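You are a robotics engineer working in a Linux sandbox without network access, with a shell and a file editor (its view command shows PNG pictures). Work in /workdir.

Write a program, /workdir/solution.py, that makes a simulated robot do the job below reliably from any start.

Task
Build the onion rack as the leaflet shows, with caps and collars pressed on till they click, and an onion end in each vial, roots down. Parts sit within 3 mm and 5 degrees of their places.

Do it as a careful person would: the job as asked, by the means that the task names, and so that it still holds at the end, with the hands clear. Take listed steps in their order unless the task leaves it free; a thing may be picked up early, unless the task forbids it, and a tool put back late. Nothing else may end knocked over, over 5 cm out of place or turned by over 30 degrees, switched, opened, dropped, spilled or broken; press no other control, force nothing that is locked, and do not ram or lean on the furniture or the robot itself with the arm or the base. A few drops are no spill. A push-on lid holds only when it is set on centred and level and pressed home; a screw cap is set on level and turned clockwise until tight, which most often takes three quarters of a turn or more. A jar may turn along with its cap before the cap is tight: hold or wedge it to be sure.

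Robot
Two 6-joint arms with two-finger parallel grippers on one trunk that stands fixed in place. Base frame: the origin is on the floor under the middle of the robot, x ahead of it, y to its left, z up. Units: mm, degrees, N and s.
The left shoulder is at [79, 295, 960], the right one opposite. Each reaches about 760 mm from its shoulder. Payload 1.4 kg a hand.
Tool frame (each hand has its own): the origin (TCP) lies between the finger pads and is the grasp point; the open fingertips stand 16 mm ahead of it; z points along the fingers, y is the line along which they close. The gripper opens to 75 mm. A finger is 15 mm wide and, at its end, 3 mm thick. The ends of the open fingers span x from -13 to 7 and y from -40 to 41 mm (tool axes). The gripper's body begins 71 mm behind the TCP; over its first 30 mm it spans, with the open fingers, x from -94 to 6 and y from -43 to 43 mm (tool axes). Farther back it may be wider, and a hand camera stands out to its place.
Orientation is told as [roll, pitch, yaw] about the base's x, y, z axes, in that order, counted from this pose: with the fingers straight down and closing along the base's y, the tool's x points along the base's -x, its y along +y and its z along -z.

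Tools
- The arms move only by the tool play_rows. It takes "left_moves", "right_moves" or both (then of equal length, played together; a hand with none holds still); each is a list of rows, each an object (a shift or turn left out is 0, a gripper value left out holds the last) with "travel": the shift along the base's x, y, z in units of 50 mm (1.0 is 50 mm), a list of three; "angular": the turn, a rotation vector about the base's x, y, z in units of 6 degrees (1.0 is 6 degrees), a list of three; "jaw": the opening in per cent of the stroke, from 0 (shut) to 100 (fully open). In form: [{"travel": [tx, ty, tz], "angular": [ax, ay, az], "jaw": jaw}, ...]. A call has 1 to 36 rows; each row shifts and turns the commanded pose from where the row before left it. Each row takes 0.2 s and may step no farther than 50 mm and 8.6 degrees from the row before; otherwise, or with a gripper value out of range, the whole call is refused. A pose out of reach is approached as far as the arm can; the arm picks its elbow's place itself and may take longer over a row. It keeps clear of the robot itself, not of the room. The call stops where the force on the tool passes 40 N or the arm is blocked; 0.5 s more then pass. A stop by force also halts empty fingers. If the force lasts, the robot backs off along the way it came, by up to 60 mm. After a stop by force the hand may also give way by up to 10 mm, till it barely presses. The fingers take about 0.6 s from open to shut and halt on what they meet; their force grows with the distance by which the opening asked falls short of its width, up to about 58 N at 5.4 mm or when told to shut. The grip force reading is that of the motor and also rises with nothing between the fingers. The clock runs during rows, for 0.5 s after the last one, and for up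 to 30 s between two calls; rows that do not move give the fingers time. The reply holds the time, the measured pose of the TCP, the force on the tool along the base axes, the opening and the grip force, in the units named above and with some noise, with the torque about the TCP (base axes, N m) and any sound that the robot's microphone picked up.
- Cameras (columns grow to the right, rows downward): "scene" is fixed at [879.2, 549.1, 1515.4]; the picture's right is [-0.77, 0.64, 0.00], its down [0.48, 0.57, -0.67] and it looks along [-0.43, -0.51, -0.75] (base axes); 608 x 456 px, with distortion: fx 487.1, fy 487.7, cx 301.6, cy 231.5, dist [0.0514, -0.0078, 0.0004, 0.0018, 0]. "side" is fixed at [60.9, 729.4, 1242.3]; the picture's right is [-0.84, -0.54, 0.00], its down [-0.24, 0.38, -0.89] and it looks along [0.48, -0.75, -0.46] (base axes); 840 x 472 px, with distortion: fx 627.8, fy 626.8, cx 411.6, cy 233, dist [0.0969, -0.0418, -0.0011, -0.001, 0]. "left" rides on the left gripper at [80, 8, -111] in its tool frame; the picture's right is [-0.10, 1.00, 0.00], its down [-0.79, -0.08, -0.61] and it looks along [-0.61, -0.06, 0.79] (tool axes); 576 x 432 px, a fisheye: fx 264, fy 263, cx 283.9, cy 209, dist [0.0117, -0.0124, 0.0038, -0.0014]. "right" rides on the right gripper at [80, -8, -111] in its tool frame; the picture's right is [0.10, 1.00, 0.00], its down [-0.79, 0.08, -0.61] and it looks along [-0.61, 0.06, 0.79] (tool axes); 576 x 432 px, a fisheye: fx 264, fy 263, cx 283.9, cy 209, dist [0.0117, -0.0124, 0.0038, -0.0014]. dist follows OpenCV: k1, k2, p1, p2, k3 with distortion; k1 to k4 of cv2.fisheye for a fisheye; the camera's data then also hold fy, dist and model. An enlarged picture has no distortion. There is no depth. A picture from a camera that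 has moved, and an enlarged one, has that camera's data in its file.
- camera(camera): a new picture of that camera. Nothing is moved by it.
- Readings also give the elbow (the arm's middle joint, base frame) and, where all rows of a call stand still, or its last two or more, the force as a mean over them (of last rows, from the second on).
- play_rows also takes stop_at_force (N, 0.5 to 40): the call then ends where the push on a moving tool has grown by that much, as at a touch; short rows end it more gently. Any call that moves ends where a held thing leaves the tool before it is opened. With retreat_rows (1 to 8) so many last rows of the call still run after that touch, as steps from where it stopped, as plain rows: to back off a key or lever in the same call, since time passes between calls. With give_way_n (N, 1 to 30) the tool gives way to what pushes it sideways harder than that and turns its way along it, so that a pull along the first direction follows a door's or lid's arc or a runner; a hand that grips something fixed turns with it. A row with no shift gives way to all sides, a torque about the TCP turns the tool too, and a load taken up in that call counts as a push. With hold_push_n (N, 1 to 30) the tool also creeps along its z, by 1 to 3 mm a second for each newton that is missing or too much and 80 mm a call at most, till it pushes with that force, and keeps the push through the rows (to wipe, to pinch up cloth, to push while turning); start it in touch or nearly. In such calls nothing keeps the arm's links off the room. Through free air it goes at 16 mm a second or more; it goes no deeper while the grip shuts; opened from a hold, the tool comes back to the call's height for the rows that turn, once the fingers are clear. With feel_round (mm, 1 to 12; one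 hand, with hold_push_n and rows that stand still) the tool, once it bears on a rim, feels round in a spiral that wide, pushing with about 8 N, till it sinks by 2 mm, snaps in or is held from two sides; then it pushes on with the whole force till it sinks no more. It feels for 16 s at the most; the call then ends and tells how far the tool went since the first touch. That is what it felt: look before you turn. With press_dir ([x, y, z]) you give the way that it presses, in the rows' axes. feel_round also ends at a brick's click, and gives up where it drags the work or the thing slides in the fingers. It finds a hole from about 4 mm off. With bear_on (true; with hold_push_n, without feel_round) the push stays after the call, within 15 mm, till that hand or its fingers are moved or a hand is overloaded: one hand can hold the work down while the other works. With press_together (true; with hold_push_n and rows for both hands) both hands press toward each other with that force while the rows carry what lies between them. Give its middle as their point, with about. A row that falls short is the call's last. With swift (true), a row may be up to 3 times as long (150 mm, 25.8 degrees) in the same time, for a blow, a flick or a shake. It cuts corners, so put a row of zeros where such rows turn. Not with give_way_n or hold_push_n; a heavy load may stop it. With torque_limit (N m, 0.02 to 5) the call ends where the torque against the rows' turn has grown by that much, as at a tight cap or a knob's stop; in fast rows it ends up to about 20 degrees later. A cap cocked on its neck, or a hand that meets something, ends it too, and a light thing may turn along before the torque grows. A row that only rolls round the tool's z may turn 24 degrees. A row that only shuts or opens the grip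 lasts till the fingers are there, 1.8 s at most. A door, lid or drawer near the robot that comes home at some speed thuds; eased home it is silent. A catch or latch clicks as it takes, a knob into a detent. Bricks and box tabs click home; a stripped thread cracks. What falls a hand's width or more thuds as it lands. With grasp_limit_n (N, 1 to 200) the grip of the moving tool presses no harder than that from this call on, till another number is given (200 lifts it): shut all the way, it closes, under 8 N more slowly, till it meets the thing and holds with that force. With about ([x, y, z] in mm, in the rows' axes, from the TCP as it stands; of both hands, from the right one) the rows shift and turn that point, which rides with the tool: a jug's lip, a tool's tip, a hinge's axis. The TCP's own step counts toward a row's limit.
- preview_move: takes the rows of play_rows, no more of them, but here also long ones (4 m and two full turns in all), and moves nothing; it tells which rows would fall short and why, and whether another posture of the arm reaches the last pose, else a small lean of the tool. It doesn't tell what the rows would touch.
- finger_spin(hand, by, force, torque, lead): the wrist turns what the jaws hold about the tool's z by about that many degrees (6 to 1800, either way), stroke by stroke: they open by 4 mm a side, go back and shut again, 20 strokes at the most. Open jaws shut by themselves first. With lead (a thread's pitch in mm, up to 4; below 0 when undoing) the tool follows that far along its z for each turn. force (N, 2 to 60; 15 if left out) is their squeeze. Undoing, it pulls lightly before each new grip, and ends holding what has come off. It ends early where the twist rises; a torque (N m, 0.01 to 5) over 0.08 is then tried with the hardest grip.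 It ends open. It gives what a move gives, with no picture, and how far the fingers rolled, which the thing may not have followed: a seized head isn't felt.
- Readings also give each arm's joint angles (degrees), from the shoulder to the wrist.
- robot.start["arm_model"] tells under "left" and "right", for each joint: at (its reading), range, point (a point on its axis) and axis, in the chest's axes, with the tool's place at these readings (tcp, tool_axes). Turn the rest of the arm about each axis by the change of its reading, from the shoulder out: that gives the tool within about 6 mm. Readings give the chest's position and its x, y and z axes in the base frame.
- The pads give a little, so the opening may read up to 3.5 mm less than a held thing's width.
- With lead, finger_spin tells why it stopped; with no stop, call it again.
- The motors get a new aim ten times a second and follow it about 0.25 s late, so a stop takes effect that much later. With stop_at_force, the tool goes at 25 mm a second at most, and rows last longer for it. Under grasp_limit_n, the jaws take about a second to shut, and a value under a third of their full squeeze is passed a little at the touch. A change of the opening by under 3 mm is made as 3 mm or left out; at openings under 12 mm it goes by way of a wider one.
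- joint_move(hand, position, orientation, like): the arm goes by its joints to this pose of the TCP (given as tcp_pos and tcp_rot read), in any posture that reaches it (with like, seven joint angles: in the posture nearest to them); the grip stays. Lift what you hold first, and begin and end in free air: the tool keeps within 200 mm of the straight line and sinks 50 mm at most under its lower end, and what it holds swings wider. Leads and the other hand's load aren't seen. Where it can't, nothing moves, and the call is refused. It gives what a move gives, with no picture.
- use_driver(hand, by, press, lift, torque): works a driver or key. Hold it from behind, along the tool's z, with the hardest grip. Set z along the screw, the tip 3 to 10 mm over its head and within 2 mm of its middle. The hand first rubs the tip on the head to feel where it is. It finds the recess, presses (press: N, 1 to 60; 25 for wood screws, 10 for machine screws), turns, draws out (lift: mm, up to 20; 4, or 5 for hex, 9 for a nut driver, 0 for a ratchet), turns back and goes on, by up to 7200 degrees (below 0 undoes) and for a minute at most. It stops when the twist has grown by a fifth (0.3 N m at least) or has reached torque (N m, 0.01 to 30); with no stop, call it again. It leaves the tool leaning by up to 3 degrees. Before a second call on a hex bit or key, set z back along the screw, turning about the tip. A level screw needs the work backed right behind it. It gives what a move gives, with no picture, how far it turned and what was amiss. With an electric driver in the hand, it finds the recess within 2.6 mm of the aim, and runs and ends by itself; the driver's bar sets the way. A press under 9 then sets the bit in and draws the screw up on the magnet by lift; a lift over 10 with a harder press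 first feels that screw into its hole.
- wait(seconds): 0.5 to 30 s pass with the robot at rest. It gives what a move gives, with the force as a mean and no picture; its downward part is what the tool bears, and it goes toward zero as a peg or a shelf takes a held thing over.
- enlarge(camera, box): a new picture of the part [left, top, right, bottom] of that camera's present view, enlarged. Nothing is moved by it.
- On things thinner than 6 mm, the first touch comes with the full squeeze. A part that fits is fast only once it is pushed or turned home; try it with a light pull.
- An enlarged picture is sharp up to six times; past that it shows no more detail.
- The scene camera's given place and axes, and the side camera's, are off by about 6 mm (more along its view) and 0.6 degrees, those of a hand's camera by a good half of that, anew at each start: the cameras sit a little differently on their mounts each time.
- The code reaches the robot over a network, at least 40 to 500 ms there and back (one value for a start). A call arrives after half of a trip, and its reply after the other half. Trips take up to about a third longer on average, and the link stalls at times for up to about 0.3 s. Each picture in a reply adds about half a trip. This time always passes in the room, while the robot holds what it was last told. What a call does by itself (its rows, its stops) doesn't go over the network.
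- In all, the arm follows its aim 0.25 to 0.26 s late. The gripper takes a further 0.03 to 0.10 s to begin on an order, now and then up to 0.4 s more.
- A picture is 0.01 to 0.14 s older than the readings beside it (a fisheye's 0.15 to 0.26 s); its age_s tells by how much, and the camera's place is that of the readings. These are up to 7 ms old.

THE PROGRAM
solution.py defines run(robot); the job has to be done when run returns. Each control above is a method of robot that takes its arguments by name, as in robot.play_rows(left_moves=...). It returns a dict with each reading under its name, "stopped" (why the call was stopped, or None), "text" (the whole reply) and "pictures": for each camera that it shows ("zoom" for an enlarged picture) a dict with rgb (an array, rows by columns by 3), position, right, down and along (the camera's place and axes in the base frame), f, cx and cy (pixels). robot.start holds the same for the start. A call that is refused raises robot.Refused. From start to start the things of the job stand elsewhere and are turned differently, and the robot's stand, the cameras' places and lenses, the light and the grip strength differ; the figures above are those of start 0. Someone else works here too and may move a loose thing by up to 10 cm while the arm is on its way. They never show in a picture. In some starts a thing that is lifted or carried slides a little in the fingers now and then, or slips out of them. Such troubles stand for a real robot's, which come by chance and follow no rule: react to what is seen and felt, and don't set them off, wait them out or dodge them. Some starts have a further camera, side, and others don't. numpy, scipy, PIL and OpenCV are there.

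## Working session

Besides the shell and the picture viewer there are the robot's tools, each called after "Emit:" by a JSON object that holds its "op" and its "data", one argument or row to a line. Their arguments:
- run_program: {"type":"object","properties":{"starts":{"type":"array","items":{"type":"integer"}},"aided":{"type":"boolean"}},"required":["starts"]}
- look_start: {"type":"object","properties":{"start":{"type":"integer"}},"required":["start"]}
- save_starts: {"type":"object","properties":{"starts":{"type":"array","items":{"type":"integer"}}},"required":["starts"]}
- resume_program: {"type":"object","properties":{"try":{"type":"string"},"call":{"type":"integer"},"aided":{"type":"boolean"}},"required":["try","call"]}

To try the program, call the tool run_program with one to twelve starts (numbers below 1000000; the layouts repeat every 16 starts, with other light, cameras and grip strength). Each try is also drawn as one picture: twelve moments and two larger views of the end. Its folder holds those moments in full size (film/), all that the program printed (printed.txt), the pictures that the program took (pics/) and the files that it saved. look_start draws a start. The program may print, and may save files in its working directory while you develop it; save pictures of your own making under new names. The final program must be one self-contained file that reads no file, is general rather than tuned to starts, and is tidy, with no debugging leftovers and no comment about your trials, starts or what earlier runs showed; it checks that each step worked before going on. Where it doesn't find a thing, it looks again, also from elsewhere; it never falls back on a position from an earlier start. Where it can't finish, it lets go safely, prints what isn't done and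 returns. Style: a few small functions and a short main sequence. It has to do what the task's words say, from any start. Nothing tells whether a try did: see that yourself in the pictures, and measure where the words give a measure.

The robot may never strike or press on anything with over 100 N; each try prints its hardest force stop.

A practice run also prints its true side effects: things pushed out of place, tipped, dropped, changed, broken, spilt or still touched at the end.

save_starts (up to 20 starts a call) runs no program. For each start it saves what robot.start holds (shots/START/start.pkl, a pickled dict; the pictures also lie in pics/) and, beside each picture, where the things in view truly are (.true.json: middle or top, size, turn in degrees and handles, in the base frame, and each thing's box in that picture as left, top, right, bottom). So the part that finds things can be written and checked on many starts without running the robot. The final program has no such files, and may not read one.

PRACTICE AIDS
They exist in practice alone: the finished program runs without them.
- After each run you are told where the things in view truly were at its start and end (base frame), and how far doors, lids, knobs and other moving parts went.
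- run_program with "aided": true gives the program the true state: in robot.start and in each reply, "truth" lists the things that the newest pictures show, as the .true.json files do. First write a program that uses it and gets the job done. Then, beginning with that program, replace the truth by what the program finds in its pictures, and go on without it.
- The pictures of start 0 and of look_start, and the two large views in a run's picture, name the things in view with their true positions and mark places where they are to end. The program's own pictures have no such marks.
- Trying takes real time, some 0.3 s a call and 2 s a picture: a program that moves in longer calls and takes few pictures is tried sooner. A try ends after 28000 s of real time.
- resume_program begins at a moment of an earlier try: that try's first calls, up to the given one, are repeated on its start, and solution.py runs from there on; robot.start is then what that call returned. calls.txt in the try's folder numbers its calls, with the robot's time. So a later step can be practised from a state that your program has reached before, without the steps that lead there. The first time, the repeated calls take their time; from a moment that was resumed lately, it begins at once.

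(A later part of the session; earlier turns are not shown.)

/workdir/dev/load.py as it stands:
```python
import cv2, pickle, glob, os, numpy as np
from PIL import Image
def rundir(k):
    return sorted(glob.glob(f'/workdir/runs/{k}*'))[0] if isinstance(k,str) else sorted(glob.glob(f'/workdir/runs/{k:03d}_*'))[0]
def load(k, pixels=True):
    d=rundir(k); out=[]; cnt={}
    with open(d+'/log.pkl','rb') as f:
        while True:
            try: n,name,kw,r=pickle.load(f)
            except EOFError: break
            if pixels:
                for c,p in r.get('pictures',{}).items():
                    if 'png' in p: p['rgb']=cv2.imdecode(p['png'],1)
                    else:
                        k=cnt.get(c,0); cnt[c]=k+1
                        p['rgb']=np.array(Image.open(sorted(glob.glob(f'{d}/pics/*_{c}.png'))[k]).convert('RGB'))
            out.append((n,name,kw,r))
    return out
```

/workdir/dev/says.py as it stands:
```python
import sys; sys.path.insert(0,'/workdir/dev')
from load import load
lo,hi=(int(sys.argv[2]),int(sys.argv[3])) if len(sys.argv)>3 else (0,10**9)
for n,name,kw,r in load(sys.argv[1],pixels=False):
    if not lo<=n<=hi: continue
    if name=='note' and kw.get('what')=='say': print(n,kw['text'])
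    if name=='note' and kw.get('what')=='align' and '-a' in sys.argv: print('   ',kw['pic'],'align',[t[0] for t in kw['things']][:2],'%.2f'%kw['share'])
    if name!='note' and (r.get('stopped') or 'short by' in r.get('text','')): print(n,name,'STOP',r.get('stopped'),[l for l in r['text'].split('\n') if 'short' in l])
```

Emit:
{"op": "run_program", "data": {
  "starts": [22],
  "aided": true
}}

```text
start 22: the program crashed; ended at 76 s after 43 calls; force stops 0; side effects: none; picture: runs/010_start22/film.png
truly, at the start (base frame, mm): slate base middle [451.0, -42.0, 754.0], turned -83.0 degrees; square post middle [529.0, 159.0, 780.0], turned 46.0 degrees; square post middle [345.0, 71.0, 780.0], turned -121.0 degrees; vial rail middle [577.0, -88.0, 758.0], turned -96.0 degrees; growing vial middle [278.0, 288.0, 784.0], turned -142.0 degrees; green onion end middle [497.0, -314.0, 759.0], turned -84.0 degrees; growing vial middle [325.0, 212.0, 784.0], turned -78.0 degrees; green onion end middle [502.0, -354.0, 759.0], turned -84.0 degrees; growing vial middle [456.0, 304.0, 784.0], turned -88.0 degrees; green onion end middle [506.0, -394.0, 759.0], turned -84.0 degrees; growing vial middle [303.0, 133.0, 784.0], turned -45.0 degrees; green onion end middle [511.0, -433.0, 759.0], turned -84.0 degrees; post cap middle [453.0, 228.0, 749.0], turned -61.0 degrees; post cap middle [544.0, 226.0, 749.0], turned -143.0 degrees; vial collar middle [402.0, -246.0, 749.0], turned 5.0 degrees; vial collar middle [348.0, -58.0, 749.0], turned 44.0 degrees
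truly, at the end (base frame, mm): slate base middle [451.0, -42.0, 754.0], turned -83.0 degrees; square post middle [529.0, 159.0, 780.0], turned 46.0 degrees; square post middle [345.0, 71.0, 780.0], turned -121.0 degrees; vial rail middle [577.0, -88.0, 758.0], turned -96.0 degrees; growing vial middle [278.0, 288.0, 784.0], turned -142.0 degrees; green onion end middle [497.0, -314.0, 759.0], turned -84.0 degrees; growing vial middle [325.0, 212.0, 784.0], turned -78.0 degrees; green onion end middle [502.0, -354.0, 759.0], turned -84.0 degrees; growing vial middle [456.0, 304.0, 784.0], turned -88.0 degrees; green onion end middle [506.0, -394.0, 759.0], turned -84.0 degrees; growing vial middle [303.0, 133.0, 784.0], turned -45.0 degrees; green onion end middle [511.0, -433.0, 759.0], turned -84.0 degrees; post cap middle [453.0, 228.0, 749.0], turned -61.0 degrees; post cap middle [544.0, 226.0, 749.0], turned -143.0 degrees; vial collar middle [402.0, -246.0, 749.0], turned 5.0 degrees; vial collar middle [348.0, -58.0, 749.0], turned 44.0 degrees
Traceback (most recent call last):
  File "solution.py", line 915, in run
    a.play([a.target],gap=0); travel(a,raised(P,15),bench.things()); a.settle(raised(P,6)); say('stiff',pitch)
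                              ~~~~~~^^^^^^^^^^^^^^^^^^^^^^^^^^^^^^^
  File "solution.py", line 762, in travel
    _, _, above, straight = max(ways)
                            ~~~^^^^^^
ValueError: max() iterable argument is empty
```

```bash
cd /workdir/dev && python3 says.py 010 0 1000 -a
```

```text
(no output)
```

```bash
cd /workdir && ls -la . src dev runs && cat build.sh && wc -l src/*.py
```

```text
.:
total 96
drwxr-xr-x  9 agent agent  4096 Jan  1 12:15 .
drwxr-xr-x 22 root  root   4096 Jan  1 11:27 ..
drwxr-xr-x  2 agent agent  4096 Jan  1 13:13 __pycache__
-rwxr-xr-x  1 agent agent   213 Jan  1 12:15 build.sh
drwxr-xr-x  2 agent agent  4096 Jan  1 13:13 dev
-rw-r--r--  1 agent agent   328 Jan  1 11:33 lib_truth.py
-rw-r--r--  1 agent agent   760 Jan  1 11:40 mont.py
drwxr-xr-x  2 agent agent  4096 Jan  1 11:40 pics
drwxr-xr-x 20 agent agent  4096 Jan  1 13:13 runs
drwxr-xr-x 18 agent agent  4096 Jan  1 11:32 shots
-rw-r--r--  1 agent agent 44704 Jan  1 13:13 solution.py
drwxr-xr-x  2 agent agent  4096 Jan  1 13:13 src
drwxr-xr-x  3 agent agent  4096 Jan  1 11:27 start0

dev:
total 7480
drwxr-xr-x 2 agent agent    4096 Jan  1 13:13 .
drwxr-xr-x 9 agent agent    4096 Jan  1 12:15 ..
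-rw-r--r-- 1 agent agent    2094 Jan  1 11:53 cal1.py
-rw-r--r-- 1 agent agent    1824 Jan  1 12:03 cal2.py
-rw-r--r-- 1 agent agent 3746180 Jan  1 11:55 cal_004_start0.pkl
-rw-r--r-- 1 agent agent 3746423 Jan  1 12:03 cal_004_start4.pkl
-rw-r--r-- 1 agent agent    1901 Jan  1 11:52 cam0.py
-rw-r--r-- 1 agent agent    3305 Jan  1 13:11 dbg.py
-rw-r--r-- 1 agent agent    1338 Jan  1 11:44 exp1.py
-rw-r--r-- 1 agent agent    1197 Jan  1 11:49 exp2.py
-rw-r--r-- 1 agent agent    2227 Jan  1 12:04 exp3.py
-rw-r--r-- 1 agent agent    1099 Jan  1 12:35 exp4.py
-rw-r--r-- 1 agent agent    1156 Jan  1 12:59 exp5.py
-rw-r--r-- 1 agent agent     683 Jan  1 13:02 exp6.py
-rw-r--r-- 1 agent agent    2111 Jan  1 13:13 exp7.py
-rw-r--r-- 1 agent agent    3246 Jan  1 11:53 fit0.py
-rw-r--r-- 1 agent agent    1200 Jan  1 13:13 fits.py
-rw-r--r-- 1 agent agent    2062 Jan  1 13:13 hooks.py
-rw-r--r-- 1 agent agent    2366 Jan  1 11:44 kin.py
-rw-r--r-- 1 agent agent   39712 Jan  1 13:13 lib.py
-rw-r--r-- 1 agent agent     798 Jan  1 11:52 load.py
-rw-r--r-- 1 agent agent     819 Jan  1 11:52 logger.py
-rw-r--r-- 1 agent agent     613 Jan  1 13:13 says.py
-rw-r--r-- 1 agent agent     232 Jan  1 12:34 t1.py
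-rw-r--r-- 1 agent agent     297 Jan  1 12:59 t2.py
-rw-r--r-- 1 agent agent     828 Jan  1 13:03 t3.py
-rw-r--r-- 1 agent agent     808 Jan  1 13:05 t4.py
-rw-r--r-- 1 agent agent    1188 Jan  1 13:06 t5.py
-rw-r--r-- 1 agent agent     394 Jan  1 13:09 t6.py
-rw-r--r-- 1 agent agent    1022 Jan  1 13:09 t7.py
-rw-r--r-- 1 agent agent     551 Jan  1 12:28 t_cal.py
-rw-r--r-- 1 agent agent    1682 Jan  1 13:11 t_plan.py
-rw-r--r-- 1 agent agent     522 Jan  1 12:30 t_views.py

runs:
total 80
drwxr-xr-x 20 agent agent 4096 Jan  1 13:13 .
drwxr-xr-x  9 agent agent 4096 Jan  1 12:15 ..
drwxr-xr-x  4 agent agent 4096 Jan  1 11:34 002_start0
drwxr-xr-x  4 agent agent 4096 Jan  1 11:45 003_start0
drwxr-xr-x  4 agent agent 4096 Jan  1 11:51 004_start0
drwxr-xr-x  4 agent agent 4096 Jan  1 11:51 004_start4
drwxr-xr-x  4 agent agent 4096 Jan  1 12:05 005_start0
drwxr-xr-x  4 agent agent 4096 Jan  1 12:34 006_start0
drwxr-xr-x  4 agent agent 4096 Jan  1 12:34 006_start4
drwxr-xr-x  4 agent agent 4096 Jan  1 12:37 007_start16
drwxr-xr-x  4 agent agent 4096 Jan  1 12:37 007_start17
drwxr-xr-x  4 agent agent 4096 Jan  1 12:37 007_start18
drwxr-xr-x  4 agent agent 4096 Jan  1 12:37 007_start19
drwxr-xr-x  4 agent agent 4096 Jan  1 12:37 007_start20
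drwxr-xr-x  4 agent agent 4096 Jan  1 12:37 007_start21
drwxr-xr-x  4 agent agent 4096 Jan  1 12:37 007_start22
drwxr-xr-x  4 agent agent 4096 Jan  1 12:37 007_start23
drwxr-xr-x  4 agent agent 4096 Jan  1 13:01 008_start20
drwxr-xr-x  4 agent agent 4096 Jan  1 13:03 009_start22
drwxr-xr-x  4 agent agent 4096 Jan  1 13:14 010_start22

src:
total 60
drwxr-xr-x 2 agent agent  4096 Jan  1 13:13 .
drwxr-xr-x 9 agent agent  4096 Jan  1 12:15 ..
-rw-r--r-- 1 agent agent  2613 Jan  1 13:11 1_geometry.py
-rw-r--r-- 1 agent agent  4926 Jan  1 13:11 2_parts.py
-rw-r--r-- 1 agent agent  7871 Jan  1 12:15 3_vision.py
-rw-r--r-- 1 agent agent 10121 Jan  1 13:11 4_arm.py
-rw-r--r-- 1 agent agent  5104 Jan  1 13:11 5_survey.py
-rw-r--r-- 1 agent agent  5949 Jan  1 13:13 6_plan.py
-rw-r--r-- 1 agent agent  3128 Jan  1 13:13 7_job.py
#!/bin/bash
# usage: build.sh [extra dev files...]  -> solution.py ; dev/lib.py holds the sources alone
cd /workdir; cat src/*.py > dev/lib.py; cat dev/lib.py "$@" > solution.py; python3 -m py_compile solution.py
   89 src/1_geometry.py
  102 src/2_parts.py
  150 src/3_vision.py
  193 src/4_arm.py
  108 src/5_survey.py
  125 src/6_plan.py
   76 src/7_job.py
  843 total
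```

```bash
cd /workdir && cat src/1_geometry.py src/2_parts.py src/3_vision.py
```

```text
"""Builds the green onion rack: posts, rail, caps, vials, collars and onions, in the leaflet's order.

Poses are 4 x 4 matrices in mm, angles are in degrees. Each arm first calibrates itself on the slate base, and
every part is then found, gripped, lined up and checked by fitting its outline to the hand cameras' pictures.
"""
from collections import namedtuple
from functools import lru_cache

import cv2
import numpy as np
from scipy import ndimage
from scipy.optimize import least_squares
from scipy.spatial.transform import Rotation

X, Y, Z = np.eye(3)
inv = np.linalg.inv
norm = np.linalg.norm


class Trouble(Exception):
    """A step did not work out."""


# ---------------------------------------------------------------- geometry

def shift(*v):
    v = np.asarray(v[0] if len(v) == 1 else v, float)
    pose = np.tile(np.eye(4), v.shape[:-1] + (1, 1))
    pose[..., :3, 3] = v
    return pose


def turn(axis, angle):
    angle = np.radians(angle)
    i, j = {'x': (1, 2), 'y': (2, 0), 'z': (0, 1)}[axis]
    pose = np.tile(np.eye(4), np.shape(angle) + (1, 1))
    pose[..., i, i] = pose[..., j, j] = np.cos(angle)
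    pose[..., j, i], pose[..., i, j] = np.sin(angle), -np.sin(angle)
    return pose


def frame(axes, origin):
    pose = shift(origin)
    pose[:3, :3] = Rotation.from_matrix(axes).as_matrix()
    return pose


def twist(v):
    """The pose for three shifts and a rotation vector."""
    pose = shift(v[:3])
    pose[:3, :3] = cv2.Rodrigues(np.radians(v[3:]))[0]
    return pose


def gap_between(a, b):
    """The shift and the rotation vector, both in base axes, that lead from pose a to pose b."""
    spin = Rotation.from_matrix(b[:3, :3] @ a[:3, :3].T).as_rotvec(degrees=True)
    return np.r_[b[:3, 3] - a[:3, 3], spin]


def displaced(pose, v):
    """The pose shifted, and turned about its own origin, by v in base axes."""
    return shift(pose[:3, 3]) @ twist(v) @ shift(-pose[:3, 3]) @ pose


def carry(pose, points):
    return np.asarray(points, float) @ np.swapaxes(pose[..., :3, :3], -1, -2) + pose[..., None, :3, 3]


def raised(pose, height):
    return shift(0, 0, height) @ pose


def yaw_of(pose):
    return np.degrees(np.arctan2(pose[1, 0], pose[0, 0]))


def tilt_of(pose):
    return np.degrees(np.arccos(np.clip(pose[2, 2], -1, 1)))


def wrap(angle, period=360):
    return (angle + period / 2) % period - period / 2


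def tool_pose(point, heading, pitch):
    """The tool at a point with its pads upright, its fingers leaning by pitch from straight down toward heading."""
    return shift(point) @ turn('z', heading) @ turn('y', 180 - np.asarray(pitch))


# ---------------------------------------------------------------- the parts

TABLE = 740.0
SOCKETS, WELLS = (-132, 132), (-84, -28, 28, 84)
# A part is a stack of boxes and cylinders, each (half length, half width, radius, bottom, top), from its foot up.
SHAPES = {
    'base': [(155, 45, 0, 0, 28)],
    'rail': [(152, 25, 0, 0, 12)],
    'post': [(13, 13, 0, 0, 58), (0, 0, 6, 58, 77), (0, 0, 4, 77, 80)],
    'cap': [(0, 0, 12, 0, 17.8)],
    'vial': [(0, 0, 16, 0, 88)],
    'collar': [(0, 0, 12.3, 0, 7), (0, 0, 17, 7, 19)],
    'onion': [(0, 0, 6, 10, 120), (0, 0, 3, 120, 135)],
    'leaflet': [(1, 212, 0, 0, 300)],
}
# Openings in a part's top, each (place along x, half side, radius).
HOLES = {
    'base': [(x, 13.5, 0) for x in SOCKETS] + [(x, 0, 16.7) for x in WELLS],
    'rail': [(x, 0, 6.6) for x in SOCKETS] + [(x, 0, 16.7) for x in WELLS],
    'collar': [(0, 0, 12)],
}


class Thing:
    """A part or an obstacle at a pose."""

    def __init__(self, kind, pose, solids=None):
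        self.kind, self.pose, self.solids = kind, pose, solids or SHAPES[kind]
        self.height = self.solids[-1][4]

    @property
    def middle(self):
        return carry(self.pose, [[0, 0, self.height / 2]])[0]

    def distance(self, points):
        """How far points lie outside the thing."""
        p = carry(inv(self.pose), points)
        best = np.inf
        for hx, hy, radius, low, high in self.solids:
            dx, dy = np.abs(p[..., 0]) - hx, np.abs(p[..., 1]) - hy
            side = np.hypot(np.maximum(dx, 0), np.maximum(dy, 0)) + np.minimum(np.maximum(dx, dy), 0) - radius
            end = np.maximum(low - p[..., 2], p[..., 2] - high)
            outside = np.hypot(np.maximum(side, 0), np.maximum(end, 0))
            best = np.minimum(best, outside + np.minimum(np.maximum(side, end), 0))
        return best

    def hides(self, eye, points, margin):
        """Which points the thing, grown by the margin, hides from the eye."""
        start = carry(inv(self.pose), [eye])[0]
        ray = carry(inv(self.pose), points) - start + 1e-9
        hidden = np.zeros(len(points), bool)
        for hx, hy, radius, low, high in self.solids:
            a = (np.array([-hx - radius, -hy - radius, low]) - margin - start) / ray
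            b = (np.array([hx + radius, hy + radius, high]) + margin - start) / ray
            enter, leave = np.minimum(a, b).max(1), np.maximum(a, b).min(1)
            if radius:
                length = (ray[:, :2] ** 2).sum(1)
                nearest = -ray[:, :2] @ start[:2] / length
                chord = nearest ** 2 - (start[:2] @ start[:2] - (radius + margin) ** 2) / length
                half = np.sqrt(np.maximum(chord, 0))
                enter, leave = np.maximum(enter, nearest - half), np.minimum(leave, nearest + half)
            hidden |= (enter < leave) & (enter < 1) & (leave > 0)
        return hidden

    def edges(self, eye):
        """Points on the edges that the thing shows to the eye, and the edges' directions there."""
        ex, ey, _ = carry(inv(self.pose), [eye])[0]
        step = 5.0 if self.kind in ('base', 'rail') else 2.0
        lines = [outline(half, half, radius, self.height, step, x) for x, half, radius in HOLES.get(self.kind, [])]
        for hx, hy, radius, low, high in self.solids:
            lines.append(outline(hx, hy, radius, high, step))
            if self.kind == 'base':
                continue
            lines.append(outline(hx, hy, radius, low, step))
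            if radius:
                angles = np.arctan2(ey, ex) + np.array([-1, 1]) * np.arccos(min(1, radius / np.hypot(ex, ey + 1e-9)))
                corners = radius * np.c_[np.cos(angles), np.sin(angles)]
            else:
                corners = np.array([(hx, hy), (-hx, hy), (-hx, -hy), (hx, -hy)])
            lines += [segment((*corner, low), (*corner, high), 2.0) for corner in corners]
        points, directions = (np.vstack(column) for column in zip(*lines))
        points, directions = carry(self.pose, points), directions @ self.pose[:3, :3].T
        shown = ~self.hides(eye, points, -0.15)
        return points[shown], directions[shown]


def segment(a, b, step):
    a, b = np.array(a, float), np.array(b, float)
    count = max(3, int(norm(b - a) / step))
    return a + np.outer((np.arange(count) + 0.5) / count, b - a), np.tile((b - a) / norm(b - a), (count, 1))


def outline(hx, hy, radius, z, step, x=0):
    """Points and directions round a level circle or rectangle."""
    if radius:
        a = np.linspace(0, 2 * np.pi, max(12, int(2 * np.pi * radius / step)), endpoint=False)
        return np.c_[x + radius * np.cos(a), radius * np.sin(a), z + 0 * a], np.c_[-np.sin(a), np.cos(a), 0 * a]
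    corners = [(x + hx, hy, z), (x - hx, hy, z), (x - hx, -hy, z), (x + hx, -hy, z)]
    sides = [segment(corners[i - 1], corners[i], step) for i in range(4)]
    return tuple(np.vstack(column) for column in zip(*sides))


# ---------------------------------------------------------------- pictures

def sample(image, pixels, outside=None):
    """The image's values at pixel positions of any shape."""
    flat = pixels.reshape(-1, 2).astype(np.float32)
    grid = np.vstack([flat, np.zeros((-len(flat) % 1024, 2), np.float32)]).reshape(-1, 1024, 2)
    border = cv2.BORDER_REPLICATE if outside is None else cv2.BORDER_CONSTANT
    values = cv2.remap(image, grid, None, cv2.INTER_LINEAR, borderMode=border, borderValue=outside or 0)
    return values.reshape(-1, *image.shape[2:])[:len(flat)].reshape(*pixels.shape[:-1], *image.shape[2:])


class View:
    """A hand camera's picture, wide or enlarged, with the camera's pose and a map of what the hand hides."""

    def __init__(self, picture):
        self.rgb = picture['rgb']
        self.focal = np.array([picture['f'], picture.get('fy', picture['f'])])
        self.centre = np.array([picture['cx'], picture['cy']])
        self.fisheye = picture['dist'] if picture.get('model') == 'fisheye' else None
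        self.pose = frame(np.array([picture['right'], picture['down'], picture['along']]).T, picture['position'])
        self.tone = cv2.GaussianBlur(np.sqrt(self.rgb.astype(np.float32) + 4), (0, 0), 0.8)
        self.blind = np.zeros(self.rgb.shape[:2], np.float32)
        if self.fisheye is not None:
            rows, columns = np.indices(self.blind.shape)
            self.blind[np.hypot(columns - self.centre[0], rows - self.centre[1]) > 1.06 * self.focal[0]] = 1

    @property
    def eye(self):
        return self.pose[:3, 3]

    def project(self, points):
        p = (np.asarray(points, float) - self.eye) @ self.pose[:3, :3]
        if self.fisheye is None:
            return p[..., :2] / np.maximum(p[..., 2:], 1) * self.focal + self.centre
        radius = np.hypot(p[..., 0], p[..., 1]) + 1e-9
        angle = np.minimum(np.arctan2(radius, p[..., 2]), 1.5)
        bent = angle * np.polyval([*self.fisheye[3::-1], 1], angle ** 2)
        return p[..., :2] * (bent / radius)[..., None] * self.focal + self.centre

    def cover(self, points):
        """Marks the convex hull of the points as hidden."""
        hull = cv2.convexHull(np.clip(self.project(points), -3000, 3000).astype(np.int32))
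        cv2.fillConvexPoly(self.blind, hull, 1)
        cv2.polylines(self.blind, [hull], True, 1, 2 + int(self.focal[0] / 100))

    def shows(self, pixels):
        return sample(self.blind, pixels, outside=1) < 0.01

    def edge_pixels(self, points, directions):
        """Where edge points fall in the picture, and the unit vectors across the edges there."""
        pixels = self.project(points)
        along = self.project(points + 0.1 * directions) - pixels
        return pixels, along[:, ::-1] * [-1, 1] / (norm(along, axis=1, keepdims=True) + 1e-9)

    def slopes(self, blur):
        tone = cv2.GaussianBlur(self.tone, (0, 0), blur)
        return cv2.Sobel(tone, -1, 1, 0) * (blur / 4), cv2.Sobel(tone, -1, 0, 1) * (blur / 4)

    def nearest_edges(self, pixels, across, reach, strong):
        """How far across each expected edge the picture's edge lies, and how clear it is, from 0 to 1."""
        steps = np.arange(-reach - 1.5, reach + 1.51, 0.5)
        lines = pixels[:, None] + steps[:, None] * across[:, None]
        along = across[:, None, ::-1] * [-1, 1] * max(1, self.focal[0] / 500)
        profile = sum(sample(self.tone, lines + k * along) for k in (-1, 0, 1)) / 3
        slope, steps = norm(profile[:, 2:] - profile[:, :-2], axis=2), steps[1:-1]
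        peak = np.pad((slope[:, 1:-1] >= slope[:, 2:]) & (slope[:, 1:-1] > slope[:, :-2]), ((0, 0), (1, 1)))
        merit = peak * np.minimum(slope, 1.5 * strong) * np.exp(-0.5 * (steps / (0.6 * reach)) ** 2)
        best, row = np.clip(merit.argmax(1), 1, len(steps) - 2), np.arange(len(pixels))
        a, b, c = (slope[row, best + k] for k in (-1, 0, 1))
        offset = steps[best] + 0.5 * np.clip(0.5 * (a - c) / (a - 2 * b + c - 1e-9), -1, 1)
        return offset, np.minimum(b / strong[:, 0], 1) * peak[row, best]


def visible_edges(view, things, others):
    """The things' edge points that neither they, the others nor the hand hide, and the contrast to expect."""
    found = []
    for thing in things:
        points, directions = thing.edges(view.eye)
        shown = view.shows(view.project(points))
        for other in (*things, *others):
            if other is not thing:
                shown &= ~other.hides(view.eye, points, -0.15 if other in things else 1.5)
        found.append((points[shown], directions[shown], np.full((shown.sum(), 1), FAINT.get(thing.kind, 0.4))))
    return (np.vstack(column) for column in zip(*found))


FAINT = {'vial': 0.12}


def align(view, things, pivot, spread, reach, others=(), turns=(0,)):
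    """Fits things, as one body, to a picture.

    They may shift and turn about the pivot pose's axes by about spread (three mm, three degrees); they are looked
    for within reach mm and at the given turns about the pivot's z. Returns the motion that puts them right and
    the share of their edges that the picture then confirms.
    """
    spread = np.array(spread, float)
    scale = view.focal[0] / np.mean([norm(thing.middle - view.eye) for thing in things])
    stride = max(1.5, reach * scale / 12)

    def motion(x):
        return pivot @ twist(x * spread) @ inv(pivot)

    def look(x):
        move = motion(x)
        points, directions, strong = visible_edges(
            view, [Thing(thing.kind, move @ thing.pose, thing.solids) for thing in things], others)
        if len(points) < 12:
            raise Trouble('out of sight')
        pixels, across = view.edge_pixels(points, directions)
        rates = [view.project(carry(motion(x + 0.01 * e) @ inv(move), points)) - pixels for e in np.eye(6)]
        return pixels, across, strong, np.stack(rates, 2) / 0.01

    try:
        x = best_start(view, look, [np.r_[np.zeros(5), angle / spread[5]] for angle in turns], reach * scale, stride)
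        for width in np.geomspace(max(4, 2.5 * stride), 2, 7):
            pixels, across, strong, rates = look(x)
            offset, clear = view.nearest_edges(pixels, across, width, strong)
            rates, step = np.einsum('ni,nik->nk', across, rates), np.zeros(6)
            for _ in range(8):
                weight = 4 * clear / (1 + ((offset - rates @ step) / max(0.45, 0.15 * width)) ** 2) ** 2
                step = np.linalg.solve(rates.T @ (weight[:, None] * rates) + np.eye(6), rates.T @ (weight * offset) - x)
            x = x + step
    except Trouble:
        return np.eye(4), 0.0
    close = np.abs(offset - rates @ step) < max(0.8, 0.3 * scale)
    return motion(x), float(np.mean(close * clear))


def best_start(view, look, starts, reach, stride):
    """Slides the expected edges over the picture and gives the parameters at which most of them meet an edge."""
    slope_u, slope_v = view.slopes(max(1, 0.6 * stride))
    steps = stride * np.arange(-np.ceil(reach / stride), np.ceil(reach / stride) + 1)
    slides = np.stack(np.meshgrid(steps, steps), -1).reshape(-1, 2)
    best = (-np.inf, None)
    for x in starts:
        pixels, across, strong, rates = look(x)
        at = pixels + slides[:, None]
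        du, dv = sample(slope_u, at), sample(slope_v, at)
        cu, cv = across[:, :1], across[:, 1:]
        contrast = norm(du * cu + dv * cv, axis=2) - norm(dv * cu - du * cv, axis=2)
        merit = (np.clip(contrast / strong[:, 0] / 2, -1, 1) * view.shows(at)).mean(1)
        merit *= 1 - 0.1 * (norm(slides, axis=1) / (reach + stride)) ** 2
        if merit.max() > best[0]:
            rates = rates.reshape(-1, 6)
            wanted = np.tile(slides[merit.argmax()], len(pixels))
            best = (merit.max(), x + np.linalg.solve(rates.T @ rates + len(pixels) * stride ** 2 * np.eye(6), rates.T @ wanted))
    return best[1]
```

```bash
cd /workdir && cat src/4_arm.py src/5_survey.py
```

```text
# ---------------------------------------------------------------- the arms

UPPER, FORE, WRIST = 264.0, np.array([245.0, 0, 60]), 74.0
TOOL = turn('y', 90) @ shift(44, 0, 166.3)
# How far each motor trails its command, and each link its motor.
FRICTION = np.array([0.18, 0.62, 0.33, 0.25, 0.34, 0.36])
PLAY = np.array([0.13, 0, 0, 0, 0.07, 0.07])
FULL_GAP = 75.0
FINGERTIP = np.array([6.0, 1.5, 16.0])
# A finger's corners as (x, distance from its pad, z) in tool axes.
FINGER = np.array([(x, y, z) for x, thick, z in [(6.5, 2.5, 16), (-6.5, 2.5, 16), (7, 6, -10), (-29, 6, -10),
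                                                 (7, 23, -52), (-60, 16, -38), (7, 23, -62), (-98, 23, -50)]
                   for y in (0, thick)])


def hand_pieces(gap):
    """The corners of the two fingers and of the gripper's body in tool axes."""
    fingers = [(FINGER + [0, gap / 2, 0]) * [1, side, 1] for side in (-1, 1)]
    half = max(45, gap / 2 + 25)
    return fingers + [np.array([(x, y, z) for x in (8, -98) for y in np.linspace(-half, half, 7) for z in (-58, -88)])]


def forward(q):
    """The tool's pose, seen from the shoulder's foot, for the joint angles."""
    a, b, c, d, e, f = np.moveaxis(q, -1, 0)
    return (turn('z', a) @ shift(20, 0, 0) @ turn('y', b) @ shift(0, 0, UPPER) @ turn('y', c - 90) @ shift(FORE)
            @ turn('y', d) @ shift(WRIST, 0, 0) @ turn('z', e) @ turn('x', f) @ TOOL)


def inverse(pose):
    """The joint angles for tool poses, or as near as the arm reaches, and how far they are inside its limits."""
    hand = pose @ inv(TOOL)
    a = np.degrees(np.arctan2(hand[..., 1, 3], hand[..., 0, 3]))
    hand = turn('z', -a) @ hand
    pitch = np.arctan2(-hand[..., 2, 0], hand[..., 0, 0])
    e, f = np.degrees([np.arcsin(np.clip(hand[..., 1, 0], -1, 1)), np.arctan2(-hand[..., 1, 2], hand[..., 1, 1])])
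    out, up = hand[..., 0, 3] - 20 - WRIST * np.cos(pitch), hand[..., 2, 3] + WRIST * np.sin(pitch)
    fore = norm(FORE)
    beyond = np.maximum(np.hypot(out, up) - (UPPER + fore - 1.5), 0)
    span = np.hypot(out, up) - beyond
    bend = np.degrees(np.arccos(np.clip((span ** 2 - UPPER ** 2 - fore ** 2) / (2 * UPPER * fore), -1, 1)))
    lean = np.arccos(np.clip((UPPER ** 2 + span ** 2 - fore ** 2) / (2 * UPPER * span), -1, 1))
    b, c = np.degrees(np.arctan2(out, up) - lean), bend + np.degrees(np.arctan2(FORE[2], FORE[0]))
    d = np.degrees(pitch) - (b + c - 90)
    slack = np.min([bend - 9 - beyond, 150 - c, 88 - abs(d), 88 - abs(e), 118 - abs(f),
                    100 - b, b + 45, 100 - abs(a)], axis=0)
    return np.stack([a, b, c, d, e, f], -1), slack


class Arm:
    """One arm with its gripper and camera. Its poses are true ones: the readings, corrected by the calibration."""

    def __init__(self, robot, side):
        self.robot, self.side, self.sign = robot, side, 1 if side == 'left' else -1
        self.reply, self.jaw, self.load = robot.start, 100.0, None
        joints = np.array(self.reply['arm_model'][side]['point']) + self.reply['chest position']
        self.foot = self.shoulder = shift(*joints[0, :2], joints[1, 2])
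        self.zero, self.flex = np.zeros(6), np.eye(4)
        self.mount = self.given_mount = inv(self.reading) @ View(self.reply['pictures'][side]).pose
        self.q = self.joints(self.reading)
        self.restart()

    @property
    def reading(self):
        roll, pitch, yaw = self.reply[self.side + '_tcp_rot']
        spin = turn('z', yaw) @ turn('y', pitch) @ turn('x', roll) @ turn('y', 180)
        return shift(self.reply[self.side + '_tcp_pos']) @ spin

    @property
    def gap(self):
        return self.reply[self.side + '_finger_gap']

    @property
    def pose(self):
        return self.true(self.q)

    def joints(self, reading):
        return inverse(inv(self.shoulder) @ reading)[0]

    def true(self, q):
        return self.foot @ forward(q + self.zero) @ self.flex

    def solve(self, pose):
        q, slack = inverse(inv(self.foot) @ pose @ inv(self.flex))
        return q - self.zero, slack

    def restart(self):
        """Takes the arm to be commanded to where it stands, as it is after a stop."""
        self.aim, self.target, self.lag, self.way = self.reading, self.q, np.zeros(6), np.zeros(6)

    def play(self, path, gap=None, **options):
        """Sends the arm through joint angles, a row each, and tells whether it got through without a stop."""
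        rows = []
        self.jaw = self.jaw if gap is None else float(np.clip(100 * gap / FULL_GAP, 0, 100))
        for q in path:
            self.way, self.target = np.clip(self.way + (q - self.target) / 0.06, -1, 1), q
            aim = self.shoulder @ forward(q + self.lag + (FRICTION + PLAY) * self.way)
            step, self.aim = gap_between(self.aim, aim), aim
            count = int(max(norm(step[:3]) / 48, norm(step[3:]) / 8.3)) + 1
            step = step / count / [50, 50, 50, 6, 6, 6]
            rows += count * [{'travel': step[:3].tolist(), 'angular': step[3:].tolist(), 'jaw': self.jaw}]
        for first in range(0, len(rows), 36):
            self.reply = self.robot.play_rows(**{self.side + '_moves': rows[first:first + 36]}, **options)
            motors = self.joints(self.reading)
            self.q = np.clip(self.q, motors - PLAY, motors + PLAY)
            if self.reply['stopped'] or 'short by' in self.reply['text']:
                self.restart()
                return False
        return True

    def route(self, start, end, pace, straight):
        """Joint angles from one pose to another, about pace mm apart, easing in and out."""
        step = gap_between(start, end)
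        count = int(max(norm(step[:3]), norm(step[3:]) * 5) / pace * 1.5) + 1
        shares = (1 - np.cos(np.linspace(0, np.pi, count + 1)[1:])) / 2
        if straight:
            return self.solve(np.array([displaced(start, share * step) for share in shares]))[0]
        return np.outer(1 - shares, self.solve(start)[0]) + np.outer(shares, self.solve(end)[0])

    def glide(self, pose, pace=40.0, straight=True, **options):
        path = self.route(self.true(self.target), pose, pace, straight)
        return self.play([*path, path[-1], path[-1]], **options)

    def rest(self):
        """Learns by how much the arm, hanging free, is off its target."""
        self.lag, self.target = self.lag + self.target - self.q, self.q

    def settle(self, pose, tolerance=0.8, point=(0, 0, 0)):
        """Goes to a nearby pose in free air, and corrects until a point of the tool is there within the tolerance."""
        for _ in range(4):
            self.rest()
            error = gap_between(self.pose @ shift(point), pose @ shift(point))
            if norm(error[:2]) < tolerance and abs(error[2]) < 2 * tolerance and norm(error[3:]) < tolerance:
                break
            self.glide(pose, 10)

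    def view(self, picture):
        """Makes a view of this hand's picture, with the true camera pose and the hand masked."""
        view = View(picture)
        view.q = self.joints(view.pose @ inv(self.given_mount)) + self.q - self.joints(self.reading)
        view.pose = self.true(view.q) @ self.mount
        for piece in hand_pieces(self.gap):
            view.cover(carry(view.pose @ inv(self.mount), piece))
        return view

    def look(self, points=None, margin=12):
        """Takes a wide picture, or an enlarged one round the points."""
        if points is None:
            return self.view(self.robot.camera(camera=self.side)['pictures'][self.side])
        wide = View(self.robot.start['pictures'][self.side])
        wide.pose = self.pose @ self.mount
        pixels, size = wide.project(points), np.array(wide.rgb.shape[1::-1])
        half = np.clip(np.ptp(pixels, axis=0).max() / 2 + margin, 50, 170)
        centre = np.clip((pixels.min(0) + pixels.max(0)) / 2, half, size - half)
        box = [int(edge) for edge in (*(centre - half), *(centre + half))]
        return self.view(self.robot.enlarge(camera=self.side, box=box)['pictures']['zoom'])

    def find_fingertips(self):
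        """Corrects the camera's place on the hand from where it sees the two open fingertips."""
        tips = np.array([(FINGERTIP + [0, self.gap / 2, 0]) * [1, side, 1] for side in (-1, 1)])
        view = self.look(carry(self.pose, tips), 25)
        view.pose = self.given_mount
        bright = ndimage.gaussian_filter(view.rgb.max(2).astype(float), 0.8)
        seen = []
        for u, v in view.project(tips).astype(int):
            half = int(0.085 * view.focal[0])
            left, top = max(u - half, 0), max(v - half, 0)
            patch = bright[top:v + half, left:u + half]
            labels, _ = ndimage.label(patch < np.percentile(patch, [3, 60]) @ [0.6, 0.4])
            rows, columns = np.nonzero(labels == np.bincount(labels[-1], labels[-1] > 0).argmax())
            seen.append([left + columns[rows <= rows.min() + 0.004 * view.focal[0]].mean(), top + rows.min() - 0.5])
        fit = least_squares(lambda x: (view.project(tips + x) - seen).ravel(), np.zeros(3))
        if np.abs(fit.fun).max() > 0.007 * view.focal[0] or norm(fit.x) > 16:
            return False
        self.mount = shift(-fit.x) @ self.given_mount
        return True

    def calibrate(self, sightings, base):
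        """Fits the joints' zero errors to sightings of the base, each the joint angles and the camera's pose as seen
        from the base. Returns where this arm finds the base, starting from a rough pose."""
        q, seen = (np.array(column) for column in zip(*sightings))
        spread = np.r_[[1, 1, 1.5, 3, 3, 3], [1.5] * 3, [0.6] * 3, [60, 60, 10, 0.01, 0.01, 15]]

        def misfit(x):
            x = x * spread
            cameras = self.shoulder @ forward(q + x[:6]) @ twist(x[6:12]) @ self.mount
            errors = np.array([gap_between(a, b) for a, b in zip(cameras, displaced(base, x[12:]) @ seen)])
            return np.r_[(errors / [1.5, 1.5, 1.5, 0.3, 0.3, 0.3]).ravel(), x / spread]

        x = least_squares(misfit, np.zeros(18), loss='soft_l1').x * spread
        self.zero, self.flex = x[:6], twist(x[6:12])
        return displaced(base, x[12:])

# ---------------------------------------------------------------- finding things

def colours(view):
    """Redness, greenness and brightness of each pixel, as logarithms relative to the table top."""
    if not hasattr(view, 'colours'):
        r, g, b = np.moveaxis(np.log(cv2.GaussianBlur(view.rgb.astype(np.float32), (0, 0), 1.0) + 6), 2, 0)
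        channels = np.dstack([r - b, g - (r + b) / 2, (r + g + b) / 3])
        pixels = view.project(grid((400, 620), (-420, 350), 10, TABLE))
        values = sample(channels, pixels)[view.shows(pixels)]
        view.colours = channels - np.median(values[values[:, 2] >= np.percentile(values[:, 2], 40)], axis=0)
    return view.colours


def grid(xs, ys, step, z):
    x, y = np.meshgrid(np.arange(*xs, step), np.arange(*ys, step), indexing='ij')
    return np.dstack([x, y, np.full(x.shape, z)])


def spot_base(view, level):
    """A first idea of the base's pose: the best place for a slate-coloured rectangle with lighter surroundings."""
    points = grid((200, 800), (-450, 400), 5, level + 22)
    pixels = view.project(points)
    red, _, bright = np.moveaxis(sample(colours(view), pixels), 2, 0)
    slate = (((red < -0.2) & (bright < -0.3)) - 0.4) * view.shows(pixels)
    best = (-np.inf,)
    for yaw in range(0, 180, 5):
        distance = Thing('base', turn('z', yaw)).distance(grid((-190, 191), (-190, 191), 5, 14))
        merit = cv2.filter2D(slate, -1, (distance <= 0) - 0.7 * (distance > 10) * (distance < 30), borderType=0)
        best = max(best, (merit.max(), yaw, *points.reshape(-1, 3)[merit.argmax()]))
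    return shift(*best[2:4], level) @ turn('z', best[1])


def fit_base(view, guesses):
    """The base's pose in a picture, from the first of the guesses that leads to a good fit, or None."""
    for pose in guesses:
        base = Thing('base', pose)
        for spread, reach, turns in ([15] * 3 + [4] * 3, 45, range(-9, 10, 3)), *[([6] * 3 + [2] * 3, 10, [0])] * 2:
            move, share = align(view, [base], shift(base.middle), spread, reach, turns=turns)
            base.pose = move @ base.pose
        if share > 0.8:
            return base.pose
    return None


def viewpoint(arm, target, heading, pitch, height, aside=0):
    """A pose with the tool at the height from which the camera sees the target well above the fingers, or as near to
    that as the arm reaches."""
    pose = tool_pose([0, 0, height], heading, pitch)
    eye, sight = (pose @ arm.mount)[:3, 3], pose[:3, :3] @ [-0.3, aside, 0.95]
    pose = shift(target - eye - sight * (target[2] - eye[2]) / sight[2]) @ pose
    inward = (arm.foot[:3, 3] - pose[:3, 3]) * [1, 1, 0]
    poses = shift(np.outer(np.linspace(0, 0.4, 21), inward)) @ pose
    return poses[np.minimum(arm.solve(poses)[1], 8).argmax()]


def level(pose):
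    """The pose stood upright on the table."""
    return shift(*pose[:2, 3], TABLE) @ turn('z', yaw_of(pose))


def lookouts(arm):
    """Poses from which an arm's camera overlooks the table."""
    return [tool_pose([x, arm.sign * y, z], arm.sign * heading, pitch) for x, y, z, heading, pitch in
            [(420, 70, 970, -10, 18), (470, 310, 980, -5, 22), (350, 350, 950, 0, 0), (350, 130, 950, 0, 0)]]


def base_lookouts(arm, base):
    """Poses from which an arm's camera sees the base, in postures that differ widely."""
    centre = base[:3, 3]
    bearing = np.degrees(np.arctan2(*(centre - arm.foot[:3, 3])[1::-1]))
    poses = [viewpoint(arm, centre, bearing + arm.sign * swing, pitch, TABLE + height, arm.sign * aside) for
             swing, pitch, height, aside in [(-30, 10, 160, 0.2), (-25, 35, 160, -0.2), (0, 25, 230, 0),
                                             (45, 35, 160, 0.2), (45, 5, 170, -0.2)]]
    return [pose for pose in poses if arm.solve(pose)[1] > 3]


def park(arm):
    arm.glide(tool_pose([270, arm.sign * 400, 1000], 0, 0), straight=False, gap=FULL_GAP)


def calibrate(arm, base=None):
    """Calibrates an arm on the base, whose pose the first arm finds. Returns that pose and the views taken."""
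    views, sightings, tips_found, seen = [], [], False, base
    poses = lookouts(arm)
    while poses:
        arm.glide(poses.pop(0), straight=False)
        tips_found = tips_found or arm.find_fingertips()
        views.append(arm.look())
        guesses = [seen] if sightings else (spot_base(views[-1], TABLE + off) for off in (0, 18, -18, 36, -36))
        pose = fit_base(views[-1], guesses)
        if pose is None:
            continue
        if not sightings:
            seen = level(pose)
            poses += base_lookouts(arm, seen)
        sightings.append((views[-1].q, inv(pose) @ views[-1].pose))
        seen = arm.calibrate(sightings, level(seen))
    park(arm)
    if len(sightings) < 3 or not tips_found:
        raise Trouble(f'the {arm.side} arm could not calibrate itself on the base')
    base = level(seen) if base is None else base
    if base[:3, 0] @ seen[:3, 0] < 0:
        seen = seen @ turn('z', 180)
    arm.foot = base @ inv(seen) @ arm.shoulder
    for view in views:
        view.pose = arm.true(view.q) @ arm.mount
    return base, views
```

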